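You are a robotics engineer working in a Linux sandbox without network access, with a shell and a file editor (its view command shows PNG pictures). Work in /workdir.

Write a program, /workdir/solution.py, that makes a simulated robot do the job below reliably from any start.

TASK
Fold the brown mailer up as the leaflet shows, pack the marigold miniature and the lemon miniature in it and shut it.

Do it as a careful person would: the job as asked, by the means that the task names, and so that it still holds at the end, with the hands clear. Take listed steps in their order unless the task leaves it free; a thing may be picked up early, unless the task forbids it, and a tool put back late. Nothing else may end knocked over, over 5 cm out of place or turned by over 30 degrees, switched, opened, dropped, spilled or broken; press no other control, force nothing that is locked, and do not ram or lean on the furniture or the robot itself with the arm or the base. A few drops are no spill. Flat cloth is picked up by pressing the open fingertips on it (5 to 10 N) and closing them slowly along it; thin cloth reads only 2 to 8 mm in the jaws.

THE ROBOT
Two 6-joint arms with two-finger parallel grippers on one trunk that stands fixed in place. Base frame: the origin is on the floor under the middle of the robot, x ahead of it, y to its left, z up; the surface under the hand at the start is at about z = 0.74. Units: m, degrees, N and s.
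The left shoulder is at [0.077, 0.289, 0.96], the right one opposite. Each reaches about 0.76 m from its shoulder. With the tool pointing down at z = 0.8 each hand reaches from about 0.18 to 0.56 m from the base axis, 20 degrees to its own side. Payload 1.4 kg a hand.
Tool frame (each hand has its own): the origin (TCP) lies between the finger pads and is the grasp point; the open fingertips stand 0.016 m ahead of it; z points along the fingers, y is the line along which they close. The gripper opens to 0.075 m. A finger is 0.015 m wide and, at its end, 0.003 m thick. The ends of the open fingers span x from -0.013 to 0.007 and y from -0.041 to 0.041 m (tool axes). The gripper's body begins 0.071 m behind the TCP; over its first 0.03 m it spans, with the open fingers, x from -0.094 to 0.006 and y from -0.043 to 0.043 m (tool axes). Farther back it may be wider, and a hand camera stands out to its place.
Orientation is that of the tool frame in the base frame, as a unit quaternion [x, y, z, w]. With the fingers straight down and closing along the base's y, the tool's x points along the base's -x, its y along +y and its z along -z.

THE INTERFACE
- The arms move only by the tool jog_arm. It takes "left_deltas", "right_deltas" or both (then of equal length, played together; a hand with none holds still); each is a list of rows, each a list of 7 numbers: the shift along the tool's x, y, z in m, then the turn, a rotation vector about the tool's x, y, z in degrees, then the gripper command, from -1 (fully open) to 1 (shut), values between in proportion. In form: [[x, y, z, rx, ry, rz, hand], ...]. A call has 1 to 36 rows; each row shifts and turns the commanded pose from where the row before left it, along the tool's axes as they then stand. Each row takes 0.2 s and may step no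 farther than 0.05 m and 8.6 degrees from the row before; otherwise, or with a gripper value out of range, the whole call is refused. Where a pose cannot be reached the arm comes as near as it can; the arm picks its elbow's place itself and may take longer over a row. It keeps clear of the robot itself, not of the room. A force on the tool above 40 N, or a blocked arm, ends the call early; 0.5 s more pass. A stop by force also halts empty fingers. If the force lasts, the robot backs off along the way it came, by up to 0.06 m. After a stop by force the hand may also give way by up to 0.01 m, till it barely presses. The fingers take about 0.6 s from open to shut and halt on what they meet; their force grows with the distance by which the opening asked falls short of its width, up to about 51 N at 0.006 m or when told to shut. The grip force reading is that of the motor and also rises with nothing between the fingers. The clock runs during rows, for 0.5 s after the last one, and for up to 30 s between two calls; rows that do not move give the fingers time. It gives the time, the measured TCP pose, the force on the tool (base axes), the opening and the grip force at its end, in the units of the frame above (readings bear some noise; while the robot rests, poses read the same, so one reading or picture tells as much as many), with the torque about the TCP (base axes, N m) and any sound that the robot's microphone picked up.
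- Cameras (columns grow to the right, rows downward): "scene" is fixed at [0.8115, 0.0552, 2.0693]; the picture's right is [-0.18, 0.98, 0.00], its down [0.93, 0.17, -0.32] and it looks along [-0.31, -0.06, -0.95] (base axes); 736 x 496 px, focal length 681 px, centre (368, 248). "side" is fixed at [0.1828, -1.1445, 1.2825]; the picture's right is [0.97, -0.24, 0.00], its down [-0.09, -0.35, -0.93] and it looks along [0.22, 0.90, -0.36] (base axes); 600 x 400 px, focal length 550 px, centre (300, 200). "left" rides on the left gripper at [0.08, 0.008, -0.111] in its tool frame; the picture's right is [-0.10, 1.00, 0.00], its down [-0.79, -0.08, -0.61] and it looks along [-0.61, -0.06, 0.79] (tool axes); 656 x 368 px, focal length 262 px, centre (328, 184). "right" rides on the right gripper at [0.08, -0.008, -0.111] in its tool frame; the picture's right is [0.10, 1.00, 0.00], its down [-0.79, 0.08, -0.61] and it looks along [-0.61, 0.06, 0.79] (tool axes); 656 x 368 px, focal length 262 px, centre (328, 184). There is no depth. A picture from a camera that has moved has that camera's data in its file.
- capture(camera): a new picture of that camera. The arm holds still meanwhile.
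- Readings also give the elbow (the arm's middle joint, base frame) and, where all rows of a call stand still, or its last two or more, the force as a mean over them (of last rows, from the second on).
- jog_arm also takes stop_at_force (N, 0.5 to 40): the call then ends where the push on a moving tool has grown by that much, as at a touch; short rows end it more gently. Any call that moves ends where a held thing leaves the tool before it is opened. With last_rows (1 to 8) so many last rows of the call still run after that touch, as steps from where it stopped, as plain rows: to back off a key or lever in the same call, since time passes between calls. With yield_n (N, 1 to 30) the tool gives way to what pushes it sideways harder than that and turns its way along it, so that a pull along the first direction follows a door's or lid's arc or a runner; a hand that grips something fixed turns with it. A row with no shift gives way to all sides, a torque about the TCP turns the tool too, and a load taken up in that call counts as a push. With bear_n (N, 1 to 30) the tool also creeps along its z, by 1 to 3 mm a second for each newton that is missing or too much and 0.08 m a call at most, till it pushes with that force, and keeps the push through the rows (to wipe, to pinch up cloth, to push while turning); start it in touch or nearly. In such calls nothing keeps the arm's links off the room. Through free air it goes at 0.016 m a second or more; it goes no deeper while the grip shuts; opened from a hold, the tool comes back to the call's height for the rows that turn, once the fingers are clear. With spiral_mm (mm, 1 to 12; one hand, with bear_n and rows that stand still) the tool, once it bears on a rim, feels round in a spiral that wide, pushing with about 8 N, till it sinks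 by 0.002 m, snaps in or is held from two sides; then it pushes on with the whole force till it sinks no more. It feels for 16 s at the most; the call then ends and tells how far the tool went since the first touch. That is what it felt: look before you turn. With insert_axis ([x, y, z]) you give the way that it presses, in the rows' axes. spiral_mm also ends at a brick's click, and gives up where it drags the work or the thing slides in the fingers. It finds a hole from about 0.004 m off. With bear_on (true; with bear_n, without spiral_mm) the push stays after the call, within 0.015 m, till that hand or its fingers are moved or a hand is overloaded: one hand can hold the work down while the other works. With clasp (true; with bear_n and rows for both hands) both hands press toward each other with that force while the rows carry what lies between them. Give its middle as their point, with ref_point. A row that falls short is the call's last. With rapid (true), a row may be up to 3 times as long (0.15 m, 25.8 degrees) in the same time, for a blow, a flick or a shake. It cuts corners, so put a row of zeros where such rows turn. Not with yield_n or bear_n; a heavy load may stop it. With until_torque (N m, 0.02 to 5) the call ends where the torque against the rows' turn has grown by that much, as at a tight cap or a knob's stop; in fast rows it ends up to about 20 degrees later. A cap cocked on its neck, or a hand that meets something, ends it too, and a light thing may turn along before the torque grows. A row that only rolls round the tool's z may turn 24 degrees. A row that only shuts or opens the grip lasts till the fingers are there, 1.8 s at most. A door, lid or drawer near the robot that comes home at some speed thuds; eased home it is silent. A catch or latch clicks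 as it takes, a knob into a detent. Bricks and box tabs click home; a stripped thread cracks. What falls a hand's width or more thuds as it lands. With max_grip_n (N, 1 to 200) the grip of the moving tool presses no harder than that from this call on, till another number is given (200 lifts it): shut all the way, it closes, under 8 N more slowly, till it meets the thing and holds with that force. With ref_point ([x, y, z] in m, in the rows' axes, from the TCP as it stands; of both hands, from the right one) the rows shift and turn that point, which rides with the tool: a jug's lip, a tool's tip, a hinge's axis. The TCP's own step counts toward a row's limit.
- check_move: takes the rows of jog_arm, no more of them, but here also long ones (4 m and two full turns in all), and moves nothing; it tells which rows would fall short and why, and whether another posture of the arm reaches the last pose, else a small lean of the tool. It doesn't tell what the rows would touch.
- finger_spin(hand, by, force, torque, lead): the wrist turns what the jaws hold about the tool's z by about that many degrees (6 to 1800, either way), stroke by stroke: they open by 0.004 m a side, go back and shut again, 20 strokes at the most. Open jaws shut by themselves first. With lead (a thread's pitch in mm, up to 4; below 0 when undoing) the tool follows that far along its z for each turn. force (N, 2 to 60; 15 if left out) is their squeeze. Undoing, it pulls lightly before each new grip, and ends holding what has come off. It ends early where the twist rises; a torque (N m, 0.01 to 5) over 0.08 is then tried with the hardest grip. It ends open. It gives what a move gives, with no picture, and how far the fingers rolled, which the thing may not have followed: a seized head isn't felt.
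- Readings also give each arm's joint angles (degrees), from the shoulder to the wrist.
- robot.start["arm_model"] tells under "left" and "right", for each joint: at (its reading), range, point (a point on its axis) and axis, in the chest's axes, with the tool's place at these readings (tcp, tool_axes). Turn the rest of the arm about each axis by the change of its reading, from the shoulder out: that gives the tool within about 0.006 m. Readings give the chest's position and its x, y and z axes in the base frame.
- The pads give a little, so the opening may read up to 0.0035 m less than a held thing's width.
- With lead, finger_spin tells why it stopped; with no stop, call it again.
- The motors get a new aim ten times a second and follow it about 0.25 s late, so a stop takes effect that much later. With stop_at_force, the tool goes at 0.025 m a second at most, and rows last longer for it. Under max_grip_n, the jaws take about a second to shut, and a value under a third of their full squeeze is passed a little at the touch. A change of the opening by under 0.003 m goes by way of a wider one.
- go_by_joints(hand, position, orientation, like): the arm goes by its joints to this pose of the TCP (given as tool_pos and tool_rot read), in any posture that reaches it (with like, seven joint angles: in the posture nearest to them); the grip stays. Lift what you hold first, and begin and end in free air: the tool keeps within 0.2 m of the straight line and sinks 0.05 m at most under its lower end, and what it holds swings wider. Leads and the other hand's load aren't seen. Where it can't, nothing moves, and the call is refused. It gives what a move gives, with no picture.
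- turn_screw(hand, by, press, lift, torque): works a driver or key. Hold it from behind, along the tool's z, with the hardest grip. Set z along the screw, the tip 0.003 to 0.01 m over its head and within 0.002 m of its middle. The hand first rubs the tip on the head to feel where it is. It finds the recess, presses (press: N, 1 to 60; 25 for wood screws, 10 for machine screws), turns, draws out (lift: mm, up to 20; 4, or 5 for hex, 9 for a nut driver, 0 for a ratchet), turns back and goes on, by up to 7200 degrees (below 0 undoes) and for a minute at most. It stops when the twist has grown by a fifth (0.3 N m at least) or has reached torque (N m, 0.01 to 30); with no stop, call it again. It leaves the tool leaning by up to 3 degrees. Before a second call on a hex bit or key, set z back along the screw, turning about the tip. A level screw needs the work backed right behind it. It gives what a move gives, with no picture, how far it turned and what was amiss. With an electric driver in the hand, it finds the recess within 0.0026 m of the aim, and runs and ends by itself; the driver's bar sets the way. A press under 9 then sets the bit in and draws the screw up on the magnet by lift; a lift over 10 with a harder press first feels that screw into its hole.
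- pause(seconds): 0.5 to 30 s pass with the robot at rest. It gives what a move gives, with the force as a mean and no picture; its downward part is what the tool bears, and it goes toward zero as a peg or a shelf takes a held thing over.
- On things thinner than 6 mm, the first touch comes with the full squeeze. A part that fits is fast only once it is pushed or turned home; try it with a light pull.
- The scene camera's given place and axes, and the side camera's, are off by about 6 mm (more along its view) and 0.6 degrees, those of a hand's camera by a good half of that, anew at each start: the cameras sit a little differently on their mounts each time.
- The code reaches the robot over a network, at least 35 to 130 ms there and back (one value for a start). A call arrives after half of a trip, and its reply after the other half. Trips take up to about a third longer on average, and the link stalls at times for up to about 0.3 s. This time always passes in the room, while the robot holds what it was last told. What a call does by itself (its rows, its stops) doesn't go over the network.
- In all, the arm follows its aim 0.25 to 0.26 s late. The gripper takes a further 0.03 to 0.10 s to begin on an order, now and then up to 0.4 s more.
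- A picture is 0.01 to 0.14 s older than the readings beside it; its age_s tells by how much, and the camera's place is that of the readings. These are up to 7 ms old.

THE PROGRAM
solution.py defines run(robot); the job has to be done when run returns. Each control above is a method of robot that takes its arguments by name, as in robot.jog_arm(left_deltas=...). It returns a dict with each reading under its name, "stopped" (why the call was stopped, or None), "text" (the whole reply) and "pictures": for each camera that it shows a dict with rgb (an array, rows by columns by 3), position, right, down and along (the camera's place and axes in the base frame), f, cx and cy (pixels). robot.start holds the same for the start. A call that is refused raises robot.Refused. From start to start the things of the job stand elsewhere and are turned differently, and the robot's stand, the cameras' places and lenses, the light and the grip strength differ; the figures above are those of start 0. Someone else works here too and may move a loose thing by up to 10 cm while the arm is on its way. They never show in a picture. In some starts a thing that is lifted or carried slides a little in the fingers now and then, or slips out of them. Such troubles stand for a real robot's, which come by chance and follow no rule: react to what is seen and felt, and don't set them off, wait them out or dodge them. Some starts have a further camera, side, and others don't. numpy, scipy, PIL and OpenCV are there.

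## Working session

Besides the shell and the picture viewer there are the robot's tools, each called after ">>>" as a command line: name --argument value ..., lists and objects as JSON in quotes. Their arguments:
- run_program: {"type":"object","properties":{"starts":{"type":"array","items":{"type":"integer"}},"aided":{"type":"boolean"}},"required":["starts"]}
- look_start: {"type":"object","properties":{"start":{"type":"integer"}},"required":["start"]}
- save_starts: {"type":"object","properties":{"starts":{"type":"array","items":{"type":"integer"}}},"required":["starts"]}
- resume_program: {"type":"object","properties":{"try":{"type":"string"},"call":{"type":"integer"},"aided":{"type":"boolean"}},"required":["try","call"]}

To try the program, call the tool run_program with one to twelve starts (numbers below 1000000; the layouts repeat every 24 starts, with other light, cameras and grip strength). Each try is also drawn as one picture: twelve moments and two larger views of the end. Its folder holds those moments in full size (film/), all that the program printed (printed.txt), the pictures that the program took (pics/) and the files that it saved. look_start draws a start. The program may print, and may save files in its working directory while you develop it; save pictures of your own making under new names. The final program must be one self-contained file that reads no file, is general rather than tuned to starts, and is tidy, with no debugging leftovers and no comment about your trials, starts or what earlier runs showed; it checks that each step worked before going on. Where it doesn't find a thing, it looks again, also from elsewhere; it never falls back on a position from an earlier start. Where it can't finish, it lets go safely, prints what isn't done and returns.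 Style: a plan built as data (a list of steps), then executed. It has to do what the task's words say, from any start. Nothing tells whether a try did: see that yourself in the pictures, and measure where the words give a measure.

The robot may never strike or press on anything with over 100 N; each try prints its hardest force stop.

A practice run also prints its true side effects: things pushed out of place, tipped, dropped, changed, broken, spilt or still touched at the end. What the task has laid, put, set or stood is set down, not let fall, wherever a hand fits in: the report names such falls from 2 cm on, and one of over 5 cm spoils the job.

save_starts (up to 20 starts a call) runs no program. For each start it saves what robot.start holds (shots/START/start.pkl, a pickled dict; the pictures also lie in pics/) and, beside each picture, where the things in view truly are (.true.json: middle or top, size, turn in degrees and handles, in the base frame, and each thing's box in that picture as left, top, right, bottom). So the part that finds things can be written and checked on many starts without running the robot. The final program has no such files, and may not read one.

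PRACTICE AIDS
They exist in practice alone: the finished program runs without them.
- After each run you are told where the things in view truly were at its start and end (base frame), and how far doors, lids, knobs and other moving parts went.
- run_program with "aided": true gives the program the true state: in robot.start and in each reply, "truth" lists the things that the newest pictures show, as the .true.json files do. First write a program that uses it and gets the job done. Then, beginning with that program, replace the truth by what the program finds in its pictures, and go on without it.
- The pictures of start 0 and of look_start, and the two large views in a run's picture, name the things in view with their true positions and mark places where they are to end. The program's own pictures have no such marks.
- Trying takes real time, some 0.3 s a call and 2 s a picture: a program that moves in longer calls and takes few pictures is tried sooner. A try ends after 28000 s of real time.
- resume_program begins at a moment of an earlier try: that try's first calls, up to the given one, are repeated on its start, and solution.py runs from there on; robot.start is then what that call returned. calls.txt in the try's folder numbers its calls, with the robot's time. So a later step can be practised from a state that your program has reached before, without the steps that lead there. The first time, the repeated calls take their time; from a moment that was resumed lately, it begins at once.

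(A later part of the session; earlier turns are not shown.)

```bash
cd /workdir; cat src/5_fold.py
```

```text
# ---------------------------------------------------------------- folding

class Flap:
    """Fingertip places on a panel that lies toward `out` from its hinge when flat."""

    def __init__(self, hinge, out, height=0):
        self.hinge, self.out = vec(*hinge, height), vec(*out, 0)

    def directions(self, angle):
        c, s = cos_sin(angle)
        return self.out * c + UP * s, UP * c - self.out * s

    def behind(self, angle, radius, lean, force=0):
        along, onward = self.directions(angle)
        return At(*self.hinge + radius * along - 3 * onward, lean, push=force * onward)

    def on_edge(self, angle, radius, start, lean, force):
        """On the flap's edge, which the fingertip met at the given start, pressing toward the hinge."""
        along, onward = self.directions(angle)
        return At(*start + radius * (along - self.out), lean, push=1.5 * (angle > 0) * onward - force * along)


DRAG_SPOTS = (((176, 0), (-176, 0)), ((112, 78), (-112, -78)), ((-112, 78), (112, -78)),
              ((60, 170), (-50, -80)), ((-60, 170), (50, -80)), ((0, 170), (0, -76)))
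ON_BACK_WALL = (0, 92, (0, 48, 0))
ON_LID = (0, 196, (0, 40, 0))
OVER_THE_WALL = At(24, 130, 195, (0, 26, 0), 75)
ON_FLAP = (166, 0, (30, 0, 0), 75)
INSIDE = (42, -7, (12, -32, -90))
ASTRIDE_WALL = (0, -26, -90)

# The ear's angle and the lean of the finger that pushes it there
EAR_SWEEPS = {
    "back": ((-20, 32, 8, 210), (10, 32, 8, 210), (35, 40, -8, 225), (60, 40, -24, 225),
             (80, 40, -32, 225), (100, 40, -32, 225), (125, 32, -32, 212), (152, 24, -32, 200)),
    "front": ((-20, 0, -40, 210), (10, 8, -40, 210), (35, 16, -40, 210), (60, 24, -32, 210),
              (80, 32, -24, 210), (100, 32, -16, 210), (125, 32, -8, 210), (152, 32, 0, 210)),
}

# The side flap's angle, the fingertip's distance from its hinge and the finger's lean
BY_THE_INNER_WALL = ((6, 103, 40, 0), (14, 98, 40, 0), (27, 92, 42, 0), (45, 90, 44, -5), (65, 88, 44, -10), (88, 80, 42, -14))
BY_THE_OUTER_WALL = ((6, 103, 40, 0), (12, 70, 48, 0), (25, 46, 50, 0), (50, 44, 48, -5), (70, 46, 46, -10), (88, 46, 42, -14))


class Folder(Watcher):
    def __init__(self, robot):
        super().__init__(robot)
        self.locked = set()

    @property
    def lid_hand(self):
        return self.left if self.mailer.axes[1, 1] > 0 else self.right

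    def drag_blank(self, goal):
        """Press two fingers on the blank and slide it toward a place, by a turn of 50 degrees at most."""
        mailer = self.mailer
        turn, shift = np.clip(1.1 * wrap(goal["yaw"] - mailer["yaw"]), -50, 50), goal.centre - mailer.centre
        pairs = np.array([[(*spot, 0) for spot in pair[::k]] for pair in DRAG_SPOTS for k in (1, -1)]) / 1000
        pair = max(pairs, key=lambda pair: (yawed(mailer["yaw"] + turn / 2) @ unit(pair[0] - pair[1]))[1])

        def spot(hand, t):
            return mailer.centre + shift * t + yawed(mailer["yaw"] + turn * t) @ pair[self.hands.index(hand)]

        def place(hand, t, z, press=0, pull=0):
            return hand.upright(spot(hand, t) + UP * z / 1000, pull * unit(spot(hand, t + 0.01) - spot(hand, t)) - press * UP)

        self.together({hand: [place(hand, 0, 60), place(hand, 0, 12)] for hand in self.hands}, step=FAST)
        for hand in self.hands:
            hand.settle()
        self.together({hand: [place(hand, 0, 1), place(hand, 0, 1, 7)] for hand in self.hands}, step=CREEP)
        self.together({hand: [place(hand, t, 1, 7, 3) for t in np.linspace(0, 1, 9)] for hand in self.hands}, step=0.004)
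        self.together({hand: [hand.upright(hand.fingertips), hand.upright(hand.fingertips + 0.06 * UP)] for hand in self.hands}, step=SLOW)
        mailer.update(x=goal["x"], y=goal["y"], yaw=wrap(mailer["yaw"] + 0.9 * turn))
        self.rest()

    @property
    def sideways(self):
        return Frame(x=0.39, y=-0.01, yaw=0) if wrap(self.mailer["yaw"] + 90) > 0 else Frame(x=0.39, y=0.01, yaw=180)

    def lay_sideways(self):
        self.look()
        goal = self.sideways
        for _ in range(6):
            if self.mailer.near(goal, 0.015, 5):
                return
            self.drag_blank(goal)
            self.look()
        raise Trouble("the blank does not slide into place")

    def lift_edge(self, hand, flap, radius, heading, rows):
        """Press the flat of the finger on a flat flap's edge and raise the flap by friction. The rows give
        the flap's angle, the finger's lean over it and the force."""
        def lean(tilt):
            return (*-tilt * flap.out[:2], heading)

        edge = flap.hinge + (radius + 2) * flap.out
        hand.go(At(*edge + 14 * flap.out + 30 * UP, lean(10)), step=0.03)
        edge[2] = hand.feel(*(edge + 14 * flap.out)[:2], lean(10)) - 0.6
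        hand.go(At(*edge + 2 * flap.out, lean(10)), flap.on_edge(0, radius, edge, lean(10), 10), step=CREEP)
        hand.go(*(flap.on_edge(0, radius, edge, lean(10), force) for force in (2, rows[0][2])), step=CREEP)
        miss = (hand.tip - edge) @ flap.out + 2
        if abs(miss) > 8:
            raise Trouble("the finger did not meet the flap's edge")
        edge += min(miss, 0) * flap.out
        hand.go(*(flap.on_edge(angle, radius, edge, lean(tilt), force) for angle, tilt, force in rows), step=0.006)
        self.link.wait(3)
        hand.go(flap.on_edge(rows[-1][0] - 6, radius, edge, lean(0), 1), At(*edge + 14 * flap.out + 85 * UP, lean(-8)),
                At(*edge + 30 * flap.out + 55 * UP, lean(-22)), step=0.012)

    def lift_base(self, hand):
        """Raise the base by the front wall's edge, so that a finger fits under it."""
        self.lift_edge(hand, Flap((-25, 53.5), (0, -1)), 160.2, 180,
                       ((1, 10, 7), (2, 10, 7), (3.5, 10, 7), (6, 10, 7), (15, 10, 7), (27, 6, 7), (46, 0, 5.5)))

    def crease_back(self, hand, holder):
        """Fold the base over onto the lid, far enough for the crease to stay square."""
        base = Flap((-10, 53.5), (0, -1))

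        def sweep(*rows, step):
            hand.go(*(base.behind(angle, radius, (0, -tilt, 180), force) for angle, radius, tilt, force in rows), step=step)

        hand.go(At(-10, -130, 22, (0, -38, 180)), At(-10, -115, 18, (0, -40, 180)))
        hand.settle()
        hand.go(At(-10, -84, 16, (0, -40, 180)), step=0.012)
        sweep((20, 133, 40, 1), (40, 130, 40, 1), (55, 128, 40, 2), (85, 128, 40, 2), (100, 128, 38, 2), (122, 128, 32, 2), step=0.012)
        self.link.wait(5)
        sweep((102, 128, 36, 0), (82, 128, 40, 0), (62, 128, 42, 0), (52, 120, 46, 0), step=BRISK)
        holder.ease_off()
        holder.go(At(0, 110, 22, ON_BACK_WALL[2]), At(0, 196, 22, ON_LID[2]))
        holder.hold_down(*ON_LID, force=14)
        sweep((50, 78, 50, 0), (70, 60, 48, 1), (90, 54, 44, 2), (110, 52, 38, 3), (125, 52, 32, 4), (140, 52, 26, 5), step=SLOW)
        sweep((152, 52, 22, 8), step=0.004)
        self.link.wait(5)
        sweep((135, 52, 26, 0), (120, 54, 32, 0), (100, 60, 42, 0), (75, 68, 48, 0), (60, 108, 42, 0), step=0.015)
        holder.ease_off()
        self.mailer["back"] = 83

    def fold_back(self):
        if self.mailer["back"] > 72:
            return
        if self.mailer["back"] < 5:
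            self.lay_sideways()
        holder, hand = self.lid_hand, self.other(self.lid_hand)
        self.together({hand: [At(-25, -150, 90, (0, 10, 180))],
                       holder: [At(0, 150, 110, ON_BACK_WALL[2]), At(0, 92, 35, ON_BACK_WALL[2])]}, step=FAST)
        holder.hold_down(*ON_BACK_WALL)
        self.look("back", "front")
        if abs(holder.tip - holder.held[:3]).max() > 15:
            raise Trouble("the mailer has moved")
        self.raise_until("front", 28, lambda: self.lift_base(hand), lambda: self.look("back", "front"))
        self.crease_back(hand, holder)
        self.together({holder: [At(24, 200, 120, (0, 30, 0)), OVER_THE_WALL],
                       hand: [At(0, -100, 130, (0, -30, 180)), At(0, -220, 150, (0, -10, 180))]}, step=0.03)
        self.look("back", "front")
        self.require("back", 72)

    def carry_home(self, hand, hold):
        """With the front wall pinched: slide the mailer to its place, its lid away from the robot, and let go."""
        mailer = self.mailer
        kick = 0.02 if mailer["front"] < 70 else 0    # a wall that springs back from the jaws pushes the mailer away
        frames = [mailer.toward(Frame(HOME, x=HOME["x"] - kick), t) for t in np.linspace(0, 1, 10)]
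        hand.go(*(hand.pose_at(hold._replace(z=hold.z + 3), frame) for frame in frames[1:]), step=0.012, turn=5, carrying=True)
        mailer.update(frames[-1])
        hand.go(hold._replace(z=hold.z + 1))
        hand.grip(75)
        hand.go(At(24, -65, 80, (0, 0, 0), 75))
        mailer.update(HOME)
        self.stand_by()

    def tip_back(self):
        """Pinch the front wall of the lying mailer and tip it back onto its base."""
        hand, base = self.lid_hand, Flap((24, 53.5), (0, -1))

        def astride(radius, tilt, gap):
            return At(*base.hinge + radius * base.directions(self.mailer["back"])[0], (0, tilt, 0), gap)

        def holding(angle, tilt, force=0, height=0):
            along = base.directions(angle)[0]
            return At(*base.hinge + 107 * along + up_the_wall * vec(0, *cos_sin(90 - tilt)) + height * UP, (0, tilt, 0), push=-force * along)

        hand.go(OVER_THE_WALL, astride(190, 24, 75), step=0.03)
        hand.settle()
        hand.go(astride(160, 20, 75), astride(128, 14, 75), step=0.012)
        hand.grip(0)
        hand.check_pinch()
        hand.settle()
        up_the_wall = hand.tip[2] - 106
        hand.go(holding(85, 12, 3), holding(70, 8, 3), holding(55, 6, 2), holding(40, 4, 1), holding(25, 3), holding(10, 3),
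                holding(0, 3, height=3), step=0.01, carrying=True)
        self.mailer.update(lying=0, front=52, back=72)
        self.carry_home(hand, holding(0, 3))

    def face_mailer(self, *creases, within=0.025):
        """Stand by and look; if the mailer has strayed, take it back by its front wall."""
        self.stand_by()
        self.look(*creases)
        if not self.mailer.near(HOME, within, 8):
            hold = At(24, -54 - 20 * cos_sin(self.mailer["front"])[0], 32, (0, 3, 0))
            hand = max(self.hands, key=lambda hand: hand.margin(hold))
            hand.go(At(170, -85, 105, (15, -10, -10), 70), hold._replace(z=90, gap=70), step=0.03)
            hand.settle()
            hand.go(hold._replace(gap=70), step=0.012)
            hand.grip(0)
            hand.check_pinch()
            self.carry_home(hand, hold._replace(v=-54))
            self.look("front", *creases)

    def stand_up(self):
        if self.mailer["lying"]:
            self.tip_back()
        self.face_mailer("back", "lid", "front", within=0.012)
        self.require("back", 60)

    def hold_flap(self, hand):
        hand.go(At(200, -20, 100, *ON_FLAP[2:]), At(*ON_FLAP[:2], 35, *ON_FLAP[2:]), step=FAST)
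        hand.hold_down(*ON_FLAP, force=20)

    def leave_flap(self, hand):
        hand.ease_off()
        hand.go(At(200, -20, 100, *ON_FLAP[2:]), At(200, -30, 100, (25, -10, -60)))

    def hold_inside(self, hand):
        lean = INSIDE[2]
        hand.go(At(170, -30, 100, lean), At(42, -28, 80, lean), At(42, -14, 22, lean), step=0.025)
        hand.hold_down(*INSIDE)

    def leave_inside(self, hand):
        lean = INSIDE[2]
        hand.ease_off()
        hand.go(At(42, -14, 22, lean), At(42, -28, 80, lean), At(170, -30, 100, lean))

    def crease_front(self, hand):
        wall = Flap((20, -53.5), (0, -1))

        def sweep(*rows, step):
            hand.go(*(wall.behind(angle, radius, (8, -tilt, 0), force) for angle, radius, tilt, force in rows), step=step)

        hand.go(At(120, -100, 100, (15, -10, -15)), At(20, -115, 60, (8, -12, 0)), At(20, -112, 24, (8, -14, 0)), step=FAST)
        hand.settle()
        sweep((35, 42, 14, 0), (60, 40, 14, 3), (90, 40, 14, 4), (115, 40, 14, 4), (135, 40, 12, 5), step=SLOW)
        sweep((150, 40, 10, 7), step=0.004)
        self.link.wait(5)
        sweep((135, 38, 12, 0), (110, 38, 14, 0), (85, 40, 14, 0), (65, 44, 14, 0), (65, 85, 10, 0), step=0.012)
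        hand.go(At(170, -60, 100, (25, -8, -60)), step=FAST)

    def fold_front(self):
        with self.held(self.left, self.hold_flap, self.leave_flap, "front"):
            self.crease_front(self.right)
        self.face_mailer("back", "lid", "front", within=0.012)
        self.require("front", 76)

    def fold_ear(self, hand, which):
        """Sweep an ear round with the very tip of the finger, low down, where it does not tip its wall."""
        side = 1 if which == "back" else -1

        def behind(angle, lean_u, lean_v, heading, force=0):
            c, s = cos_sin(angle)
            back = vec(s, side * c, 0)
            corners = 1000 * block((-7, 6), (-3, 3), (0,)) @ attitude(lean_u, lean_v, heading).T
            place = (vec(88.3, side * 53.5, 10 + 3 * max(s, 0) - corners[:, 2].min()) + np.interp(angle, (55, 152), (30, 34)) * vec(c, -side * s, 0)
                     + (0.75 - (corners @ back).min()) * back)
            return At(*place, (lean_u, lean_v, heading), push=-force * back)

        sweep = EAR_SWEEPS[which]
        lean = sweep[0][1:]
        if which == "back":
            hand.go(At(190, 30, 70, lean), At(175, 80, 40, lean), At(160, 84, 14, lean), step=0.025)
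            hand.settle()
            hand.go(At(122, 84, 12, lean), step=0.012)
        else:
            hand.go(At(175, -30, 60, (20, -25, 212)), At(165, -66, 50, lean), At(130, -80, 30, (6, -32, 210)), At(118, -80, 14, (2, -36, 210)), step=0.025)
            hand.settle()
        hand.go(*(behind(*row, 2 * (row[0] > 0)) for row in sweep[:6]), step=0.007, turn=4)
        hand.go(*(behind(*row, 2) for row in sweep[6:]), step=CREEP)
        self.link.wait(4)
        hand.go(*(behind(*row) for row in sweep[6:3:-1]), step=SLOW)
        hand.go(At(150, 10 if which == "back" else -25, 35, sweep[4][1:]))

    def fold_ears(self, side):
        hand = getattr(self, side)
        ears = {which: f"{side} {which} ear" for which in ("back", "front")}
        with self.held(self.other(hand), self.hold_inside, self.leave_inside, "back", "lid", "front", *ears.values()):
            self.nudge_back(hand)
            for which, ear in ears.items():
                if self.mailer[ear] < 70:
                    self.fold_ear(hand, which)
        self.face_mailer("back", "lid", "front", *ears.values(), within=0.014)
        for ear in ears.values():
            self.require(ear, 70, 115)

    def nudge_back(self, hand):
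        """The back wall stays where it is pushed within some degrees: push it upright by the wing."""
        lean = (48, -6, -88)
        hand.go(At(200, 20, 90, (40, -4, -100)), At(185, 112, 95, lean), At(104, 112, 95, lean), step=0.025)
        hand.settle()
        hand.go(At(104, 42, 100, lean), step=0.01)
        hand.go(At(104, 75, 100, lean), At(190, 75, 95, lean), At(200, 20, 90, (35, -4, -110)))

    def nudge_front(self, hand):
        lean = (32, -18, 205)
        hand.go(At(170, -50, 70, lean), At(125, -90, 50, lean), At(72, -88, 38, lean), step=0.025)
        hand.go(At(72, -52, 38, lean), step=SLOW)
        hand.go(At(72, -80, 40, lean), At(130, -85, 60, lean), At(190, -30, 90, (30, -10, -100)))

    def lift_side(self, hand):
        """Raise the side flap by its edge, so that a finger fits under it."""
        hand.go(At(230, 0, 80, (10, 0, -90)), step=0.03)
        self.lift_edge(hand, Flap((90.8, 0), (1, 0)), 111.2, -90,
                       ((1.5, 10, 6), (3, 10, 6), (5, 10, 6), (9, 10, 6), (20, 10, 5), (35, 5, 4), (47, 0, 3)))

    def raise_side(self, hand, sweep):
        """Slide a finger along the table under the side flap and sweep that upright."""
        flap, lean = Flap((90.8, -9), (1, 0)), (40, 0, -90)

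        def behind(rows, force):
            return [flap.behind(angle, radius, (lean_u, lean_v, -90), force * (angle > 20)) for angle, radius, lean_u, lean_v in rows]

        hand.go(At(220, -9, 40, lean), step=0.03)
        hand.go(At(198, -9, hand.feel(218, -9, lean) + 2, lean), *behind(sweep[:2], 0), step=SLOW)
        hand.go(*behind(sweep[2:], 1), step=0.012)
        self.link.wait(4)
        hand.go(*behind(sweep[-2:1:-1], 0))

    def roll_side(self, hand):
        """Roll the inner wall over the ears with the inner jaw, near its edge; the outer jaw backs the wall."""
        def inner_jaw(outer, bend, radius, lean_u, lean_v, gap, force=0):
            wall = Flap((90.8, -9), (1, 0))
            knee = wall.hinge + 54.8 * wall.directions(outer)[0] + 4.6 * wall.directions(outer + bend / 2)[0]
            along, onward = wall.directions(outer + bend)
            return At(*knee + radius * along - 3 * onward, (lean_u, lean_v, -90), gap, 1, force * onward)

        hand.go(inner_jaw(30, 10, 42, 42, -4, 50))
        hand.grip(50)
        hand.settle()
        hand.go(inner_jaw(50, 12, 42, 44, -8, 50, 1), inner_jaw(70, 14, 42, 44, -12, 50, 1), inner_jaw(88, 16, 43, 42, -16, 50, 1), step=0.01)
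        hand.go(inner_jaw(90, 35, 43, 36, -22, 50, 2), inner_jaw(90, 55, 42, 30, -24, 50, 2), step=0.006)
        hand.go(inner_jaw(90, 75, 41, 22, -26, 50, 2), inner_jaw(90, 90, 40, 16, -26, 50, 2), step=0.006)
        hand.go(*(inner_jaw(90, bend, 39, lean, -26, gap, 1) for bend, lean, gap in
                  ((102, 12, 47), (114, 8, 44), (124, 5, 40), (133, 2, 36))), step=0.004)
        hand.go(*(inner_jaw(90, bend, 39, lean, -26, gap, 1) for bend, lean, gap in
                  ((141, 0, 32), (148, 0, 28), (155, 0, 24), (161, 0, 20))), step=0.004)
        hand.go(*(At(92.5 - gap / 2, -9, 16, ASTRIDE_WALL, gap) for gap in (16, 12, 9)))

    def lock_side(self, hand):
        """Squeeze the doubled wall shut, then slide a light grip down it till its tabs click into their slots."""
        astride, clicks = At(88.5, -9, 18, ASTRIDE_WALL), self.link.clicks
        for squeeze in (7, 10, 5):
            hand.go(astride._replace(gap=11))
            hand.grip(0, max_grip_n=30)
            hand.go(astride, astride._replace(z=8, push=(0, 0, -1.5 * squeeze)), step=0.003, max_grip_n=squeeze)
            hand.go(astride._replace(z=8), step=SLOW)
            hand.grip(11, max_grip_n=200)
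            if self.link.clicks > clicks:
                break
        hand.grip(24)
        hand.go(At(88, -40, 80, ASTRIDE_WALL, 24), At(170, -40, 110, (20, -15, -90), 24))

    def fold_side(self, side):
        hand, mailer = getattr(self, side), self.mailer
        outer, top, inner = creases = [f"{side} {panel}" for panel in ("outer", "top", "inner")]

        def look():
            self.stand_by(hand)
            self.look("back", "lid", outer, top)

        if side not in self.locked:
            with self.held(self.other(hand), self.hold_inside, self.leave_inside, "back", "lid", "front", *creases):
                if not self.locked:    # a locked wall keeps the back and the front upright
                    self.nudge_back(hand)
                    self.nudge_front(hand)
                self.raise_until(inner, 11, lambda: self.lift_side(hand), look)
                self.raise_until(inner, 45, lambda: self.raise_side(hand, BY_THE_INNER_WALL), look)
                self.raise_until(outer, 32, lambda: self.raise_side(hand, BY_THE_OUTER_WALL), look)
                clicks = self.link.clicks
                self.roll_side(hand)
                self.lock_side(hand)
                if self.link.clicks == clicks:
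                    raise Trouble("the tabs did not click into their slots")
                self.locked.add(side)
                mailer.update(dict.fromkeys(creases, 90))
        self.face_mailer("back", "lid", "front", outer)
        self.require(outer, 80)
```

```bash
cd /workdir; cat src/4_watch.py; cat src/6_pack.py
```

```text
# ---------------------------------------------------------------- knowing where things are

HOME = Frame(x=0.415, y=0, yaw=-90)
SURVEY = (At(110, -40, 90, (10, 10, 15)), At(150, -50, 130, (-20, 0, 15)), At(170, -30, 120, (-10, -50, 300)),
          At(70, -70, 90, (50, -10, 270)), At(90, 0, 80, (0, -10, 270)), At(150, -70, 90, (50, 10, 195)),
          At(60, -50, 120, (30, -40, 225)), At(0, -10, 100, (-20, -30, 240)), At(70, 0, 130, (50, 10, 180)))
REST = At(400, -120, 215, (0, 0, 270))
TUCKED_IN = At(120, -115, 215, (0, 0, 270))
STANDBY = At(210, -20, 115, (26, -10, -90))


class Watcher:
    """The robot with its hands and cameras, and what it knows of the mailer."""

    def __init__(self, robot):
        self.link, self.mailer = Link(robot), Mailer()
        self.left, self.right = self.hands = [Hand(self.link, name, self.mailer) for name in ("left", "right")]
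        self.fixed = {name: None for name in ("scene", "side") if name in robot.start["pictures"]}
        self.calibrated = False

    def other(self, hand):
        return self.right if hand is self.left else self.left

    def together(self, moves, step=BRISK, **options):
        self.link.play({hand: hand.path(places, step) for hand, places in moves.items()}, **options)

    def rest(self, place=REST):
        self.together({hand: [hand.pose_at(place, HOME)] for hand in self.hands}, step=FAST)

    def stand_by(self, *hands):
        self.together({hand: [hand.pose_at(STANDBY, HOME)] for hand in hands or self.hands}, step=0.03)

    def view(self, camera):
        view = View(self.link.call("capture", camera=camera)["pictures"][camera])
        if self.fixed.get(camera):
            view.place(*self.fixed[camera], 0.03, 0.0003)
        for hand in self.hands:
            if hand.name == camera:
                position, axes = hand.reading
                view.mounted = axes.T @ (view.position - position), axes.T @ view.axes
                view.place(*camera_of(hand, hand.joints, view.mounted, hand.offsets, hand.shift, hand.mount), 0.2, 0.001)
            view.hide(solids_of(hand, hand.name == camera))
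        return view

    def find_blank(self):
        for place in (REST, TUCKED_IN):
            self.rest(place)
            view = self.view("scene")
            share, found = read_mailer([view], find_shape(view, self.mailer), ())
            if share > 0.5:
                self.mailer.update(found, lying=1)
                return view
        raise Trouble("found no flat mailer")

    def survey(self, hand):
        """Calibrate an arm by looking at the flat blank in several postures."""
        sightings = []
        for place in SURVEY:
            hand.go(hand.pose_at(place, HOME), step=FAST)
            view = self.view(hand.name)
            view.place(*view.nominal, 5, 0.02)
            share, information = aim_camera(view, self.mailer, (14, 6, 6, 3)[min(len(sightings), 3)])
            if share > 0.55:
                noise = np.linalg.inv(information + 1e-6 * np.eye(6)) + np.diag(vec(0.12, 0.12, 0.12, 0.0005, 0.0005, 0.0005) ** 2)
                sightings.append((hand.joints, view.mounted, view.position, view.axes, np.linalg.cholesky(np.linalg.inv(noise)).T / 1.5))
                calibrate(hand, sightings)
                hand.wanted = hand.pose
        hand.go(hand.pose_at(REST, HOME), step=FAST)
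        if len(sightings) < 6:
            raise Trouble(f"the {hand.name} camera made out too little of the mailer")
        share, seen = read_mailer([self.view("scene")], self.mailer, ())
        if share < 0.5 or not seen.near(self.mailer, 0.003, 1):
            raise Trouble("the mailer was moved meanwhile")

    def calibrate_all(self):
        self.fixed = dict.fromkeys(self.fixed)
        for hand in self.hands:
            hand.forget_calibration()
        view = self.find_blank()
        self.rest()
        view.place(*view.nominal, 0.6, vec(0.006, 0.006, 0.012))
        fit_mailer([view], self.mailer, {}, (5, 4, 3, 3))
        self.fixed["scene"] = view.position, view.axes
        if "side" in self.fixed:
            view = self.view("side")
            view.place(*view.nominal, 0.8, vec(0.02, 0.02, 0.008))
            aim_camera(view, self.mailer, 2.5)
            self.fixed["side"] = view.position, view.axes
        for hand in self.hands:
            self.survey(hand)
        self.calibrated = True

    def views(self):
        """Pictures from the fixed cameras and from the hands that are well above the table."""
        return [self.view(camera) for camera in (*self.fixed, *(hand.name for hand in self.hands if hand.tip[2] > 50))]

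    def look(self, *creases):
        """Measure the mailer's place and the named creases; where it does not fit as expected, search for it."""
        self.share, found = search_mailer(self.views(), self.mailer, creases)
        if self.share < 0.5:
            raise Trouble("the mailer is not to be made out")
        self.mailer.update(found)

    @contextmanager
    def held(self, hand, take, leave, *creases):
        """One hand holds the mailer while the other works; after a trouble, that one is drawn out first."""
        taken_at = Frame(self.mailer)
        take(hand)
        try:
            self.look(*creases)
            if not self.mailer.near(taken_at, 0.015, 7):
                raise Trouble("the mailer has moved")
            yield
        except Trouble:
            self.other(hand).withdraw()
            raise
        finally:
            with hand.working_in(taken_at):
                leave(hand)

    def require(self, crease, low, high=180):
        if not low <= self.mailer[crease] <= high:
            raise Trouble(f"the {crease} crease stands at {self.mailer[crease]:.0f} degrees")

    def raise_until(self, panel, height, move, look):
        """Repeat a move till a panel is seen to stand so high."""
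        for _ in range(3):
            if self.mailer.height(panel) < height:
                move()
                look()
        if self.mailer.height(panel) < height:
            raise Trouble(f"the {panel} panel does not stay up")


# ---------------------------------------------------------------- the miniatures

# Each painting: its ground, the band across its foot, and blots given by colour, middle and half axes in mm
Painting = namedtuple("Painting", "ground band blots")
PAINTINGS = {
    "marigold": Painting((220, 208, 135), (63, 115, 168), (
        ((224, 224, 224), (0, -21), (10, 10)), ((211, 97, 48), (0, 16.5), (14, 14)),
        ((110, 49, 30), (0, 16.5), (5.5, 5.5)), ((70, 125, 70), (8, -4), (6, 4)))),
    "lemon": Painting((210, 182, 190), (52, 115, 99), (
        ((215, 215, 215), (0, -17.5), (22, 11)), ((215, 195, 47), (-7, -9), (11, 8.5)),
        ((215, 195, 47), (6, -13.5), (11, 8.5)), ((70, 125, 90), (8, 6), (4, 7)))),
}
MINIATURE = vec(0.052, 0.074, 0.016)


def hues(rgb):
    """Colour in terms that the light shifts but does not scale."""
    r, g, b = np.moveaxis(np.log(rgb), -1, 0)
    return np.stack([1.6 * (r - g), g - b, 0.4 * (r + g)], -1).astype(np.float32)


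def painted(painting, yaw, cell):
    """A miniature as seen from above, with a dark margin, and the mask that holds both."""
    steps = np.arange(-round(0.05 / cell), round(0.05 / cell) + 1) * cell * 1000
    x, y = np.moveaxis(np.stack(np.meshgrid(steps, steps, indexing="ij"), -1) @ yawed(yaw)[:2, :2], -1, 0)
    beyond = np.maximum(abs(x) - 500 * MINIATURE[0], abs(y) - 500 * MINIATURE[1])
    rgb = np.where((y < -16.5)[..., None], painting.band, painting.ground).astype(np.float32)
    for colour, (mx, my), (rx, ry) in painting.blots:
        rgb[np.hypot((x - mx) / rx, (y - my) / ry) < 1] = colour
    rgb[beyond > 0] = 95
    return hues(cv2.GaussianBlur(rgb, (0, 0), 0.003 / cell) + 6), (beyond < 3).astype(np.float32)


def match_painting(view, painting, centre, halves, height, cell, yaws):
    """The best score (1 is perfect), x, y and yaw of a painting on a level patch of a view."""
    xs, ys = (np.arange(c - half - 0.05, c + half + 0.05 + 2 * cell, cell) for c, half in zip(centre, halves))
    pixels = view.pixels(np.stack([*np.meshgrid(xs, ys, indexing="ij"), np.full((len(xs), len(ys)), height)], -1)).astype(np.float32)
    image = hues(cv2.GaussianBlur(cv2.remap(view.smooth, pixels, None, cv2.INTER_LINEAR, borderValue=(90, 90, 90)), (0, 0), 0.0025 / cell))
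    found = []
    for yaw in yaws:
        shape, mask = painted(painting, yaw, cell)
        shape = (shape - shape[mask > 0].mean(0)) * mask[..., None]
        sums = [cv2.matchTemplate(np.ascontiguousarray(layer), mask, cv2.TM_CCORR) for layer in (*np.moveaxis(image, -1, 0), (image ** 2).sum(-1))]
        variance = sums[3] - sum(total ** 2 for total in sums[:3]) / mask.sum()
        scores = (2 * cv2.matchTemplate(image, shape, cv2.TM_CCORR) - variance) / (shape ** 2).sum()
        i, j = np.unravel_index(scores.argmax(), scores.shape)
        found.append((scores.max(), xs[i + len(mask) // 2], ys[j + len(mask) // 2], yaw))
    return max(found)


def find_painting(view, painting, centre=(0.45, 0), halves=(0.25, 0.6), height=TABLE + MINIATURE[2]):
    _, x, y, yaw = match_painting(view, painting, centre, halves, height, 0.003, range(-180, 180, 12))
    return match_painting(view, painting, (x, y), (0.008, 0.008), height, 0.001, np.arange(yaw - 12, yaw + 12.1, 1.5))


GRASP = At(0, -3, 0, (0, -32, -90), 75)
CAMERA_CORNER = vec(0.1, 0, -0.12)
IN_THE_TRAY = 35
OVER_THE_TRAY = At(10, -48, 100, (0, -14, -90), 75)
BESIDE_THE_TRAY = At(170, -30, 100, GRASP.lean, 64)


class Packer(Folder):
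    def __init__(self, robot):
        super().__init__(robot)
        self.slots = {}    # for each miniature, the hand whose half of the tray it goes to

    def locate(self, name, camera, enough=0.68, **where):
        score, x, y, yaw = find_painting(self.view(camera), PAINTINGS[name], **where)
        return Frame(x=x, y=y, yaw=yaw) if score > enough else None

    def search(self, name):
        """Where a miniature lies: by the scene camera, then by all cameras with the arms in two other places."""
        found = self.locate(name, "scene")
        for place in (REST, TUCKED_IN):
            if not found:
                self.rest(place)
                found = next(filter(None, (self.locate(name, camera) for camera in (*self.fixed, "left", "right"))), None)
        if found is not None and self.left.wanted.position[1] < 0.15:
            self.rest()
        return found

    def find(self, name):
        place = self.search(name)
        if not place:
            raise Trouble(f"the {name} miniature is nowhere to be seen")
        return place

    def in_tray(self, place):
        return self.locked and (abs(self.mailer.axes.T @ (place.centre - self.mailer.centre)) < (0.07, 0.036, 1)).all()

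    def graspable(self, hand, place):
        """The miniature's frame, turned so that the hand best reaches it from its -v end; None if it cannot."""
        def ease(frame):
            pose = hand.pose_at(GRASP, frame)
            x, y, _ = pose.position + pose.axes @ CAMERA_CORNER
            room = min(x - 0.22, 0.58 - abs(y), abs(y - self.mailer["y"]) - 0.17 if self.mailer["back"] > 30 else 1)
            return min(hand.margin(pose), hand.margin(hand.pose_at(GRASP._replace(z=60), frame)), 4 + 500 * room)

        best = max((Frame(place, yaw=place["yaw"] + turn) for turn in (0, 180)), key=ease)
        return best if ease(best) > 4 else None

    def slide(self, hand, place, goal):
        """Press a fingertip on a miniature and draw it a little toward a place."""
        start, shift = place.centre + UP * MINIATURE[2], goal.centre - place.centre
        shift *= min(1, 0.07 / np.linalg.norm(shift))
        hand.go(hand.upright(start + 0.05 * UP), hand.upright(start + 0.012 * UP), step=FAST)
        hand.settle()
        hand.go(hand.upright(start), hand.upright(start, -5 * UP), hand.upright(start + shift, 2 * unit(shift) - 5 * UP), step=CREEP)
        hand.go(hand.upright(hand.fingertips), hand.upright(hand.fingertips + 0.05 * UP), step=SLOW)

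    def reach_for(self, name, place):
        """Bring a hand over a miniature, till its own camera agrees on where that lies."""
        for _ in range(6):
            hand = self.left if place["y"] > self.mailer["y"] else self.right
            frame = self.graspable(hand, place)
            if frame:
                hand.go(*(hand.pose_at(GRASP._replace(z=z), frame) for z in (90, 60)), step=FAST)
                hand.settle()
                seen = self.locate(name, hand.name, centre=place.centre, halves=(0.12, 0.12))
                if seen and seen.near(place, 0.015, 10):
                    return hand, Frame(seen, yaw=frame["yaw"] + wrap(seen["yaw"] - place["yaw"]))
            else:
                self.slide(hand, place, Frame(x=0.44, y=hand.sign * 0.36))
                seen = None
            if not seen:
                self.rest()
            place = seen or self.find(name)
        raise Trouble(f"could not get a hand to the {name} miniature")

    def pick(self, name, place):
        """Gives the hand that holds the miniature; its load is its place when the miniature stands on the table."""
        hand, frame = self.reach_for(name, place)
        with hand.working_in(frame):
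            hand.go(GRASP._replace(z=28))
            hold = GRASP._replace(z=hand.feel(*GRASP[:2], GRASP.lean, GRASP.gap) + 2)
            hand.go(hold, step=CREEP)
            hand.grip(0, max_grip_n=35)
            hand.load = hold._replace(gap=0)
            self.carry(hand, dict(z=25), step=SLOW)
        return hand

    def holds_miniature(self, hand):
        return hand.load and abs(hand.opening - 1000 * MINIATURE[0]) < 5

    def carry(self, hand, *places, **options):
        if self.holds_miniature(hand):
            hand.go(*(hand.load._replace(**place) for place in places), carrying=True, **options)
        if not self.holds_miniature(hand):
            raise Slip("the jaws do not hold the miniature")

    def set_down(self, hand, u=0, v=0, floor=0):
        hold = hand.load._replace(u=u, v=v)
        hand.go(hold._replace(z=hand.feel(u, v, hold.lean, level=hold.z + floor)))
        hand.grip(64, max_grip_n=200)
        hand.load = None
        hand.go(hold._replace(v=v - 4, z=30, gap=64), hold._replace(v=v - 14, z=80, gap=64), step=0.012)

    def put_aside(self, hand):
        spots = [(x, hand.sign * y) for y in (0.36, 0.4, 0.44, 0.48) for x in (0.45, 0.49, 0.53)]
        x, y = max(spots, key=lambda spot: min(self.room_at(*spot), 0.12))
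        with hand.working_in(Frame(x=x, y=y, yaw=-90)):
            self.carry(hand, dict(z=25))
            self.set_down(hand)
        self.rest()

    def room_at(self, x, y):
        """How far a place lies from what the blank and the hands will sweep."""
        outline = RIM[::3, :2] / 1000
        frames = [self.mailer.toward(self.sideways if self.mailer["lying"] else HOME, t) for t in np.linspace(0, 1, 8)]
        swept = np.vstack([outline @ frame.axes[:2, :2].T + frame.centre[:2] for frame in frames])
        return min(np.linalg.norm(swept - (x, y), axis=1).min(), abs(y) - 0.2)

    def set_aside(self, name):
        """Move a miniature out of the way if it lies in it."""
        place = self.find(name)
        if self.room_at(place["x"], place["y"]) < 0.08:
            self.put_aside(self.pick(name, place))

    def put_in(self, hand, name):
        taken = [owner for other, owner in self.slots.items() if other != name]
        self.slots[name] = self.other(hand) if hand in taken else hand
        u = IN_THE_TRAY if self.slots[name] is hand else -IN_THE_TRAY
        self.carry(hand, dict(u=190, v=-25, z=30))
        self.look()
        self.carry(hand, dict(u=150, v=-20, z=78), dict(u=u, v=-8, z=78))
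        hand.settle()
        self.set_down(hand, u, -4, floor=1.5)

    def seen_in_tray(self, hand, name):
        hand.go(OVER_THE_TRAY)
        seen = self.locate(name, hand.name, enough=0.4, centre=self.mailer.centre, halves=(0.07, 0.1))
        hand.go(BESIDE_THE_TRAY)
        return seen and self.in_tray(seen)

    def pack(self, name):
        place = self.search(name)
        if place and not self.in_tray(place):
            hand = self.pick(name, place)
            self.put_in(hand, name)
        else:
            hand = self.slots.get(name, self.right)
            hand.go(BESIDE_THE_TRAY)
        if not self.seen_in_tray(hand, name):
            raise Trouble(f"the {name} miniature is not in the tray")
        self.face_mailer("back", "lid")
```

```bash
cd /workdir; cat src/2_mailer.py; cat src/3_see.py
```

```text
# ---------------------------------------------------------------- the mailer

def mirrored(outline):
    return [(-u, v) for u, v in reversed(outline)]


def symmetric(outline):
    return outline + mirrored(outline)


# parent: the panel that it hangs on; hinge: a point of the crease; axis: about which it folds up
Panel = namedtuple("Panel", "parent hinge axis outline")


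def blank():
    ear = [(88.3, 55.5), (135, 55.5), (138, 59), (138, 89.5), (112, 104.5), (88.3, 105.8)]
    wing = [(82.4, 108.5), (95, 112.5), (106, 121), (116, 133), (123, 144), (128.5, 156), (128.5, 192), (82.4, 208.5)]
    tabs = [(149.5, -51.5), (202, -48.5), (202, -41), (203.6, -39), (203.6, -18), (202, -16)]
    panels = {
        "base": Panel(None, (0, 0), (0, 0), symmetric([(90.8, -53.5), (90.8, 53.5)])),
        "front": Panel("base", (0, -53.5), (-1, 0),
                       symmetric([(0.1, -96.2), (7.4, -99.3), (10.5, -106.7), (88.3, -106.7), (88.3, -53.5)])),
        "back": Panel("base", (0, 53.5), (1, 0), symmetric([(88.3, 53.5), (88.3, 107.6)])),
        "lid": Panel("back", (0, 107.6), (1, 0), symmetric([(82.4, 107.6), (82.4, 212.1)])),
        "tuck": Panel("lid", (0, 212.1), (1, 0),
                      symmetric([(78.5, 212.1), (78.5, 242), (76.3, 249), (71.7, 255.2), (66, 259.2), (59, 261)])),
    }
    for side, sign in (("right", 1), ("left", -1)):
        for name, parent, u, outline in (
                ("front ear", "front", 88.3, [(u, -v) for u, v in reversed(ear)]),
                ("back ear", "back", 88.3, ear),
                ("wing", "lid", 82.4, wing),
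                ("outer", "base", 90.8, [(90.8, -54.3), (144.9, -54.3), (144.9, 54.3), (90.8, 54.3)]),
                ("top", side + " outer", 144.9, [(144.9, -52), (149.5, -51.5), (149.5, 51.5), (144.9, 52)]),
                ("inner", side + " top", 149.5, tabs + [(u, -v) for u, v in reversed(tabs)])):
            panels[f"{side} {name}"] = Panel(parent, (sign * u, 0), (0, -sign), outline if sign > 0 else mirrored(outline))
    return panels


def rim_of(outline, spacing=5):
    """Points along an outline, each with the outline's direction there."""
    corners, points = np.array(outline, float), []
    for a, b in zip(corners, np.roll(corners, -1, 0)):
        n = max(1, round(np.linalg.norm(b - a) / spacing))
        points += [(*(a + (b - a) * (i + 0.5) / n), *unit(b - a)) for i in range(n)]
    return np.array(points)


def panel_map():
    """The number of the panel at each millimetre of the flat blank; -1 beside it."""
    numbers = np.full((2 * MAP_HALF + 1,) * 2, -1, np.int8)
    for number, panel in enumerate(PANELS.values()):
        cv2.fillPoly(numbers, [np.round((np.array(panel.outline) + MAP_HALF) * 8).astype(np.int32)], number, shift=3)
    return numbers


PANELS = blank()
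RIM = np.vstack([rim_of(panel.outline) for panel in PANELS.values()])
OWNER = np.concatenate([[number] * len(rim_of(panel.outline)) for number, panel in enumerate(PANELS.values())])
MAP_HALF = 270
PANEL_MAP = panel_map()


class Mailer(Frame):
    """What is known of the mailer: x, y, yaw, the angle of each crease (0 is flat), and whether it
    is lying on its back wall and lid rather than standing on its base."""

    def __init__(self, known=()):
        super().__init__(dict.fromkeys(("x", "y", "yaw", "lying", *PANELS), 0.0), **dict(known))

    def placings(self):
        """For each panel the matrix that takes its flat (u, v, 1) into the robot's frame."""
        placed = {None: (self.axes / 1000, self.centre + vec(0, 0, 0.00075))}
        for name, panel in PANELS.items():
            axes, origin = placed[panel.parent]
            hinge, fold = vec(*panel.hinge, 0), turn_by(vec(*panel.axis, 0) * self[name])
            if name == "base":
                hinge, fold = vec(0, 53.5, 0), turn_by([-self["lying"] * self["back"], 0, 0])
            placed[name] = axes @ fold, origin + axes @ (hinge - fold @ hinge)
        return np.array([np.column_stack([placed[name][0][:, :2], placed[name][1]]) for name in PANELS])

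    def outlines(self):
        return [np.array(panel.outline) @ placing[:, :2].T + placing[:, 2] for panel, placing in zip(PANELS.values(), self.placings())]

    def height(self, panel):
        """How high the panel's highest point stands, in mm."""
        return 1000 * (self.outlines()[list(PANELS).index(panel)][:, 2].max() - TABLE)

    def but(self, **changes):
        return Mailer({**self, **changes})


def rim_points(placings, along=0):
    """The points along all the panels' outlines, in the robot's frame."""
    placings, flat = placings[OWNER], RIM[:, :2] + along * RIM[:, 2:]
    return placings[..., 0] * flat[:, :1] + placings[..., 1] * flat[:, 1:] + placings[..., 2]


# ---------------------------------------------------------------- pictures

def block(xs, ys, zs):
    return np.array([(x, y, z) for x in xs for y in ys for z in zs], float) / 1000


FINGER = np.vstack([block((-7, 6), (0, 3), (16,)), block((-24, 6), (0, 8), (-10,)), block((-90, 6), (0, 22), (-71,))])
HAND_PARTS = (block((-94, 10), (-48, 48), (-68, -105)), block((-78, -10), (-34, 34), (-100, -200)))
CAMERA_PARTS = (block((72, 100), (-22, 22), (-105, -135)), block((-20, 80), (-10, 10), (-115, -130)))
CLEAR_STEP = 0.12

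# Rim points that show as edges: their numbers, pixels, normals, weights, and whether card lies on both sides
Edges = namedtuple("Edges", "numbers pixels normals weights inner")


class View:
    """A picture with its camera. Card tells from the grey table by warmth, the log of yellow over blue."""

    def __init__(self, picture):
        self.rgb = np.asarray(picture["rgb"])
        axes = Rotation.from_matrix(np.column_stack([picture[k] for k in ("right", "down", "along")])).as_matrix()
        self.place(vec(*picture["position"]), axes, 0.03, 0.0003)
        self.focal, self.middle = picture["f"], vec(picture["cx"], picture["cy"]) - 0.5
        self.smooth = cv2.GaussianBlur(self.rgb.astype(np.float32), (0, 0), 0.8) + 6
        self.light = np.log(self.smooth[..., :2].mean(2))
        self.warmth = self.light - np.log(self.smooth[..., 2])
        self.hidden = np.zeros(self.warmth.shape, np.uint8)

    def place(self, position, axes, degrees, metres):
        """Take the camera to be there, give or take so much."""
        self.nominal, self.spreads = (position, axes), np.concatenate([np.ones(3) * degrees, np.ones(3) * metres])
        self.correct(np.zeros(6))

    def correct(self, error):
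        self.error, self.position, self.axes = error, self.nominal[0] + error[3:], self.nominal[1] @ turn_by(error[:3])

    def depth(self, points):
        return (points - self.position) @ self.axes[:, 2]

    def pixels(self, points):
        local = (points - self.position) @ self.axes
        return local[..., :2] / np.maximum(local[..., 2:], 0.01) * self.focal + self.middle

    def rays(self, pixels):
        return np.concatenate([(pixels - self.middle) / self.focal, np.ones(pixels.shape[:-1] + (1,))], -1) @ self.axes.T

    def on_table(self, points):
        """The points of the table that lie behind the given ones."""
        rays = points - self.position
        return self.position + rays * (TABLE - self.position[2]) / rays[..., 2:]

    def sample(self, image, pixels):
        """The image's values at a grid of pixels; not a number where nothing is seen."""
        if not pixels.size:
            return np.zeros(pixels.shape[:-1])
        pixels = pixels.astype(np.float32)
        hidden = cv2.remap(self.hidden, pixels, None, cv2.INTER_NEAREST, borderValue=1)
        return np.where(hidden, np.nan, cv2.remap(image, pixels, None, cv2.INTER_LINEAR, borderMode=cv2.BORDER_REPLICATE))

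    def hide(self, solids, margin=7):
        """Take no notice of what these convex solids may cover."""
        mask = np.zeros_like(self.hidden)
        for corners in solids:
            if (self.depth(corners) > 0.01).any():
                cv2.fillConvexPoly(mask, cv2.convexHull(np.clip(self.pixels(corners), -5000, 5000).astype(np.int32)), 1)
        self.hidden |= cv2.dilate(mask, np.ones((2 * margin + 1,) * 2, np.uint8))

    def cast(self, placings, pixels):
        """The panel seen at each pixel (-1 for none) and one over its depth."""
        inverses = np.linalg.inv(placings - np.outer(self.position, UP) + 1e-9 * np.eye(3))
        u, v, nearness = np.moveaxis(inverses.astype(np.float32) @ self.rays(pixels).T.astype(np.float32), 1, 0)
        flat = np.clip(np.dstack([u, v]) / np.maximum(nearness, 1e-3)[..., None] + MAP_HALF, 0, 2 * MAP_HALF)
        nearness = nearness * (cv2.remap(PANEL_MAP, flat, None, cv2.INTER_NEAREST) == np.arange(len(PANELS))[:, None])
        nearest = nearness.max(0)
        return np.where(nearest > 0, nearness.argmax(0), -1), nearest

    def edges(self, placings):
        """Where the mailer should show an edge; on its silhouette the normals point outward."""
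        points = rim_points(placings)
        pixels, depth = self.pixels(points), self.depth(points)
        along = self.pixels(rim_points(placings, 1)) - pixels
        normals = along[:, ::-1] * [1, -1] / (np.linalg.norm(along, axis=1, keepdims=True) + 1e-9)
        panels, nearness = (found.reshape(3, -1) for found in self.cast(placings, np.vstack([pixels + t * normals for t in (-3, 0, 3)])))
        normals[panels[0] < 0] *= -1
        facing = np.cross(placings[..., 0], placings[..., 1]) * 1e6
        inner, outer = (panels[0] >= 0) & (panels[2] >= 0), (panels[0] < 0) != (panels[2] < 0)
        bent = abs((facing[panels[0]] * facing[panels[2]]).sum(1)) < 0.9
        keep = np.flatnonzero((outer | inner & bent) & (nearness[1] * (depth - 0.004) < 1) & (depth > 0.03)
                              & np.isfinite(self.sample(self.warmth, pixels[None])[0]))
        crowd = cKDTree(pixels[keep]).query_ball_point(pixels[keep], 4, return_length=True)
        return Edges(keep, pixels[keep], normals[keep], 1 / crowd, inner[keep])

    def steps(self, edges, reach):
        """How far along each normal the picture shows the edge, and how clearly."""
        offsets = np.arange(-reach - 2, reach + 2.01, 0.5)
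        line = edges.pixels[:, None] + offsets[:, None] * edges.normals[:, None]
        warmth, light = self.sample(self.warmth, line), self.sample(self.light, line)
        drop = np.nan_to_num(np.where(edges.inner[:, None], 0.7 * abs(light[:, :-8] - light[:, 8:]), warmth[:, :-8] - warmth[:, 8:]))
        offsets = offsets[4:-4]
        best = np.argmax(np.minimum(drop, 0.3) * (1 - 0.3 * (offsets / reach) ** 2) + 0.3 * drop, 1)
        peak = drop[np.arange(len(drop)), best]
        weights = np.maximum(drop - 0.6 * peak[:, None], 0) * (abs(offsets - offsets[best][:, None]) <= 2.5)
        return weights @ offsets / (weights.sum(1) + 1e-9), peak

    def agreement(self, placings):
        """How much of the expected edges the picture bears out, less what it does not; inner edges may be faint."""
        edges = self.edges(placings)
        return np.clip(self.steps(edges, 2)[1] / (CLEAR_STEP / 2) - 2, np.where(edges.inner, -0.2, -2), 1) @ edges.weights

    def slopes(self, edges, points, nudged):
        """How the edges move along their normals as the mailer is nudged, and then as the camera is."""
        moved, error = [self.pixels(other[edges.numbers]) for other in nudged], self.error
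        for nudge in np.diag(self.spreads / 100):
            self.correct(error + nudge)
            moved.append(self.pixels(points[edges.numbers]))
        self.correct(error)
        return ((np.array(moved) - edges.pixels) * edges.normals).sum(2).T


def solids_of(hand, own_view):
    """The arm as convex solids."""
    arm, half = hand.arm, hand.opening / 2000
    parts = [FINGER * vec(1, k, 1) + vec(0, k * half, 0) for k in (1, -1)] + list(HAND_PARTS[:1] if own_view else HAND_PARTS + CAMERA_PARTS)
    solids = [part @ arm.axes.T + arm.position for part in parts]
    if not own_view:
        ball = np.vstack([block((-30, 30), (-30, 30), (-30, 30)), np.eye(3) * 0.05, np.eye(3) * -0.05])
        solids += [np.vstack([a + ball, b + ball]) for a, b in zip(arm.joints[1:4], arm.joints[2:5])]
    return solids


def fit_mailer(views, mailer, spreads, reaches):
    """Refine the named figures of the mailer, and the cameras, on its edges. Gives the share of these that
    fits and the information gained."""
    names, n = list(spreads), len(spreads)
    prior = np.concatenate([[mailer[name] for name in names], np.zeros(6 * len(views))])
    widths = np.concatenate([list(spreads.values()), *(view.spreads for view in views)])
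    for reach in reaches:
        placings = mailer.placings()
        nudged = [rim_points(mailer.but(**{name: mailer[name] + spreads[name] / 100}).placings()) for name in names]
        shown = [view.edges(placings) for view in views]
        weights, inner = np.hstack([(edges.weights, edges.inner) for edges in shown])
        if len(weights) < 40:
            return 0, None
        misses, clarity = np.hstack([view.steps(edges, reach) for view, edges in zip(views, shown)])
        blocks = [view.slopes(edges, rim_points(placings), nudged) for view, edges in zip(views, shown)]
        slopes = 100 / widths * np.hstack([np.vstack([rows[:, :n] for rows in blocks]), block_diag(*(rows[:, n:] for rows in blocks))])
        values = np.concatenate([[mailer[name] for name in names], *(view.error for view in views)])
        seen, change = clarity > CLEAR_STEP, np.zeros(len(values))
        for _ in range(6):
            weighted = slopes.T * seen * weights / (1 + (4 * (misses - slopes @ change) / reach) ** 2) / (1 + inner)
            change = np.linalg.solve(weighted @ slopes + np.diag(widths ** -2), weighted @ misses - (values - prior) / widths ** 2)
        mailer.update(zip(names, values + change))
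        for view, error in zip(views, (values + change)[n:].reshape(-1, 6)):
            view.correct(error)
    return np.average(seen & (abs(misses) < 1.5), weights=weights * (1 - inner) + 1e-9), weighted @ slopes


def aim_camera(view, mailer, search):
    """Correct a view's camera, by up to so many degrees, till the mailer's outline fits."""
    edges = view.edges(mailer.placings())
    points = rim_points(mailer.placings())[edges.numbers]

    def contrast(error):
        view.correct(error)
        inside, outside = view.sample(view.warmth, view.pixels(points) + np.multiply.outer((-6, 6), edges.normals))
        return np.clip(np.nan_to_num(inside - outside), -0.3, 0.3).sum()

    swings = np.arange(-search, search + 0.1, 1.25)
    view.correct(max((vec(a, b, c, 0, 0, 0) for a in swings for b in swings for c in swings[::3] / 2), key=contrast))
    return fit_mailer([view], mailer, {}, (14, 10, 7, 5, 4, 3, 3))


def find_shape(view, mailer, turn=180):
    """The mailer where its shape, slid and turned over the table, best covers what looks like card in a view."""
    cell, size = 0.004, 161
    xs, ys = np.arange(-0.05, 1.0, cell), np.arange(-0.7, 0.7, cell)
    warmth = view.sample(view.warmth, view.pixels(np.stack([*np.meshgrid(xs, ys, indexing="ij"), np.full((len(xs), len(ys)), TABLE)], -1)))
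    table = np.nanpercentile(warmth[(xs > 0.36) & (xs < 0.62)][:, abs(ys) < 0.45], 25)
    cardness = np.nan_to_num(np.clip((warmth - table - 0.25) / 0.12, -1, 1)).astype(np.float32)
    found = []
    for yaw in wrap(mailer["yaw"] + np.arange(-turn, turn, 3)):
        shape, turned = np.zeros((size, size), np.uint8), mailer.but(x=0.42, y=0, yaw=yaw)
        for outline in turned.outlines():
            corners = (view.on_table(outline) - turned.centre) / cell + size // 2
            cv2.fillPoly(shape, [np.round(corners[:, 1::-1] * 8).astype(np.int32)], 1, shift=3)
        band = 2.0 * shape - cv2.dilate(shape, np.ones((9, 9))) - 0.75 * cv2.erode(shape, np.ones((9, 9)))
        scores = cv2.matchTemplate(cardness, band.astype(np.float32), cv2.TM_CCORR) / abs(band).sum()
        i, j = np.unravel_index(scores.argmax(), scores.shape)
        found.append((scores.max(), xs[i + size // 2], ys[j + size // 2], yaw))
    return mailer.but(**dict(zip(("x", "y", "yaw"), max(found)[1:])))


def sweep_crease(views, mailer, crease):
    """Try a crease at every angle that it can take, and keep the one that the views bear out best."""
    def merit(angle):
        placings = mailer.but(**{crease: angle}).placings()
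        return sum(view.agreement(placings) for view in views) - 0.05 * abs(angle - mailer[crease])

    step = 2.5 if crease in ("back", "lid") or "outer" in crease else 6
    mailer[crease] = max((mailer[crease], *np.arange(0, 112, step)), key=merit)


def read_mailer(views, guess, creases):
    """From a guess, fit the mailer's place and the named creases to the views. Gives the share of its outline
    that fits, and the mailer."""
    mailer, place = guess.but(), dict(x=0.02, y=0.02, yaw=6)
    for view in views:
        view.correct(np.zeros(6))
    fit_mailer(views, mailer, place, (14, 9, 6))
    for crease in creases:
        sweep_crease(views, mailer, crease)
    return fit_mailer(views, mailer, {**place, **dict.fromkeys(creases, 5)}, (6, 4, 3, 3))[0], mailer


def search_mailer(views, expected, creases):
    """As read_mailer; while the fit is poor, the guesses go farther and farther from what is expected."""
    best = read_mailer(views, expected, creases)
    for enough, turn, shape in ((0.75, 30, expected), (0.6, 180, expected), (0.6, 180, expected.but(lying=1 - expected["lying"]))):
        if best[0] < enough:
            best = max(best, read_mailer(views, find_shape(views[0], shape, turn), creases), key=lambda fit: fit[0])
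    return best


def camera_of(hand, joints, mounted, offsets, shift, mount):
    """Where a hand's camera truly is, given its nominal place and axes in the tool's frame."""
    arm = forward(hand.sign, joints + offsets)
    return arm.position + shift + arm.axes @ (mounted[0] + mount[:3]), arm.axes @ turn_by(mount[3:]) @ mounted[1]


def calibrate(hand, sightings):
    """Fit the arm's joint offsets, its shift and its camera's mount to where the camera was seen to be."""
    spreads = vec(1.5, 0.3, 0.3, 3.5, 2.5, 3, 0.02, 0.015, 0.005, 0.005, 0.003, 0.005, 0.35, 0.35, 0.35)

    def misses(values):
        result = [values]
        for joints, mounted, position, axes, weight in sightings:
            p, r = camera_of(hand, joints, mounted, *np.split(values * spreads, [6, 9]))
            result.append(weight @ np.concatenate([turn_of(axes.T @ r), p - position]))
        return np.concatenate(result)

    start = np.concatenate([hand.offsets, hand.shift, hand.mount]) / spreads
    fit = least_squares(misses, start, loss="soft_l1", f_scale=2, max_nfev=12)
    hand.offsets, hand.shift, hand.mount = np.split(fit.x * spreads, [6, 9])
```

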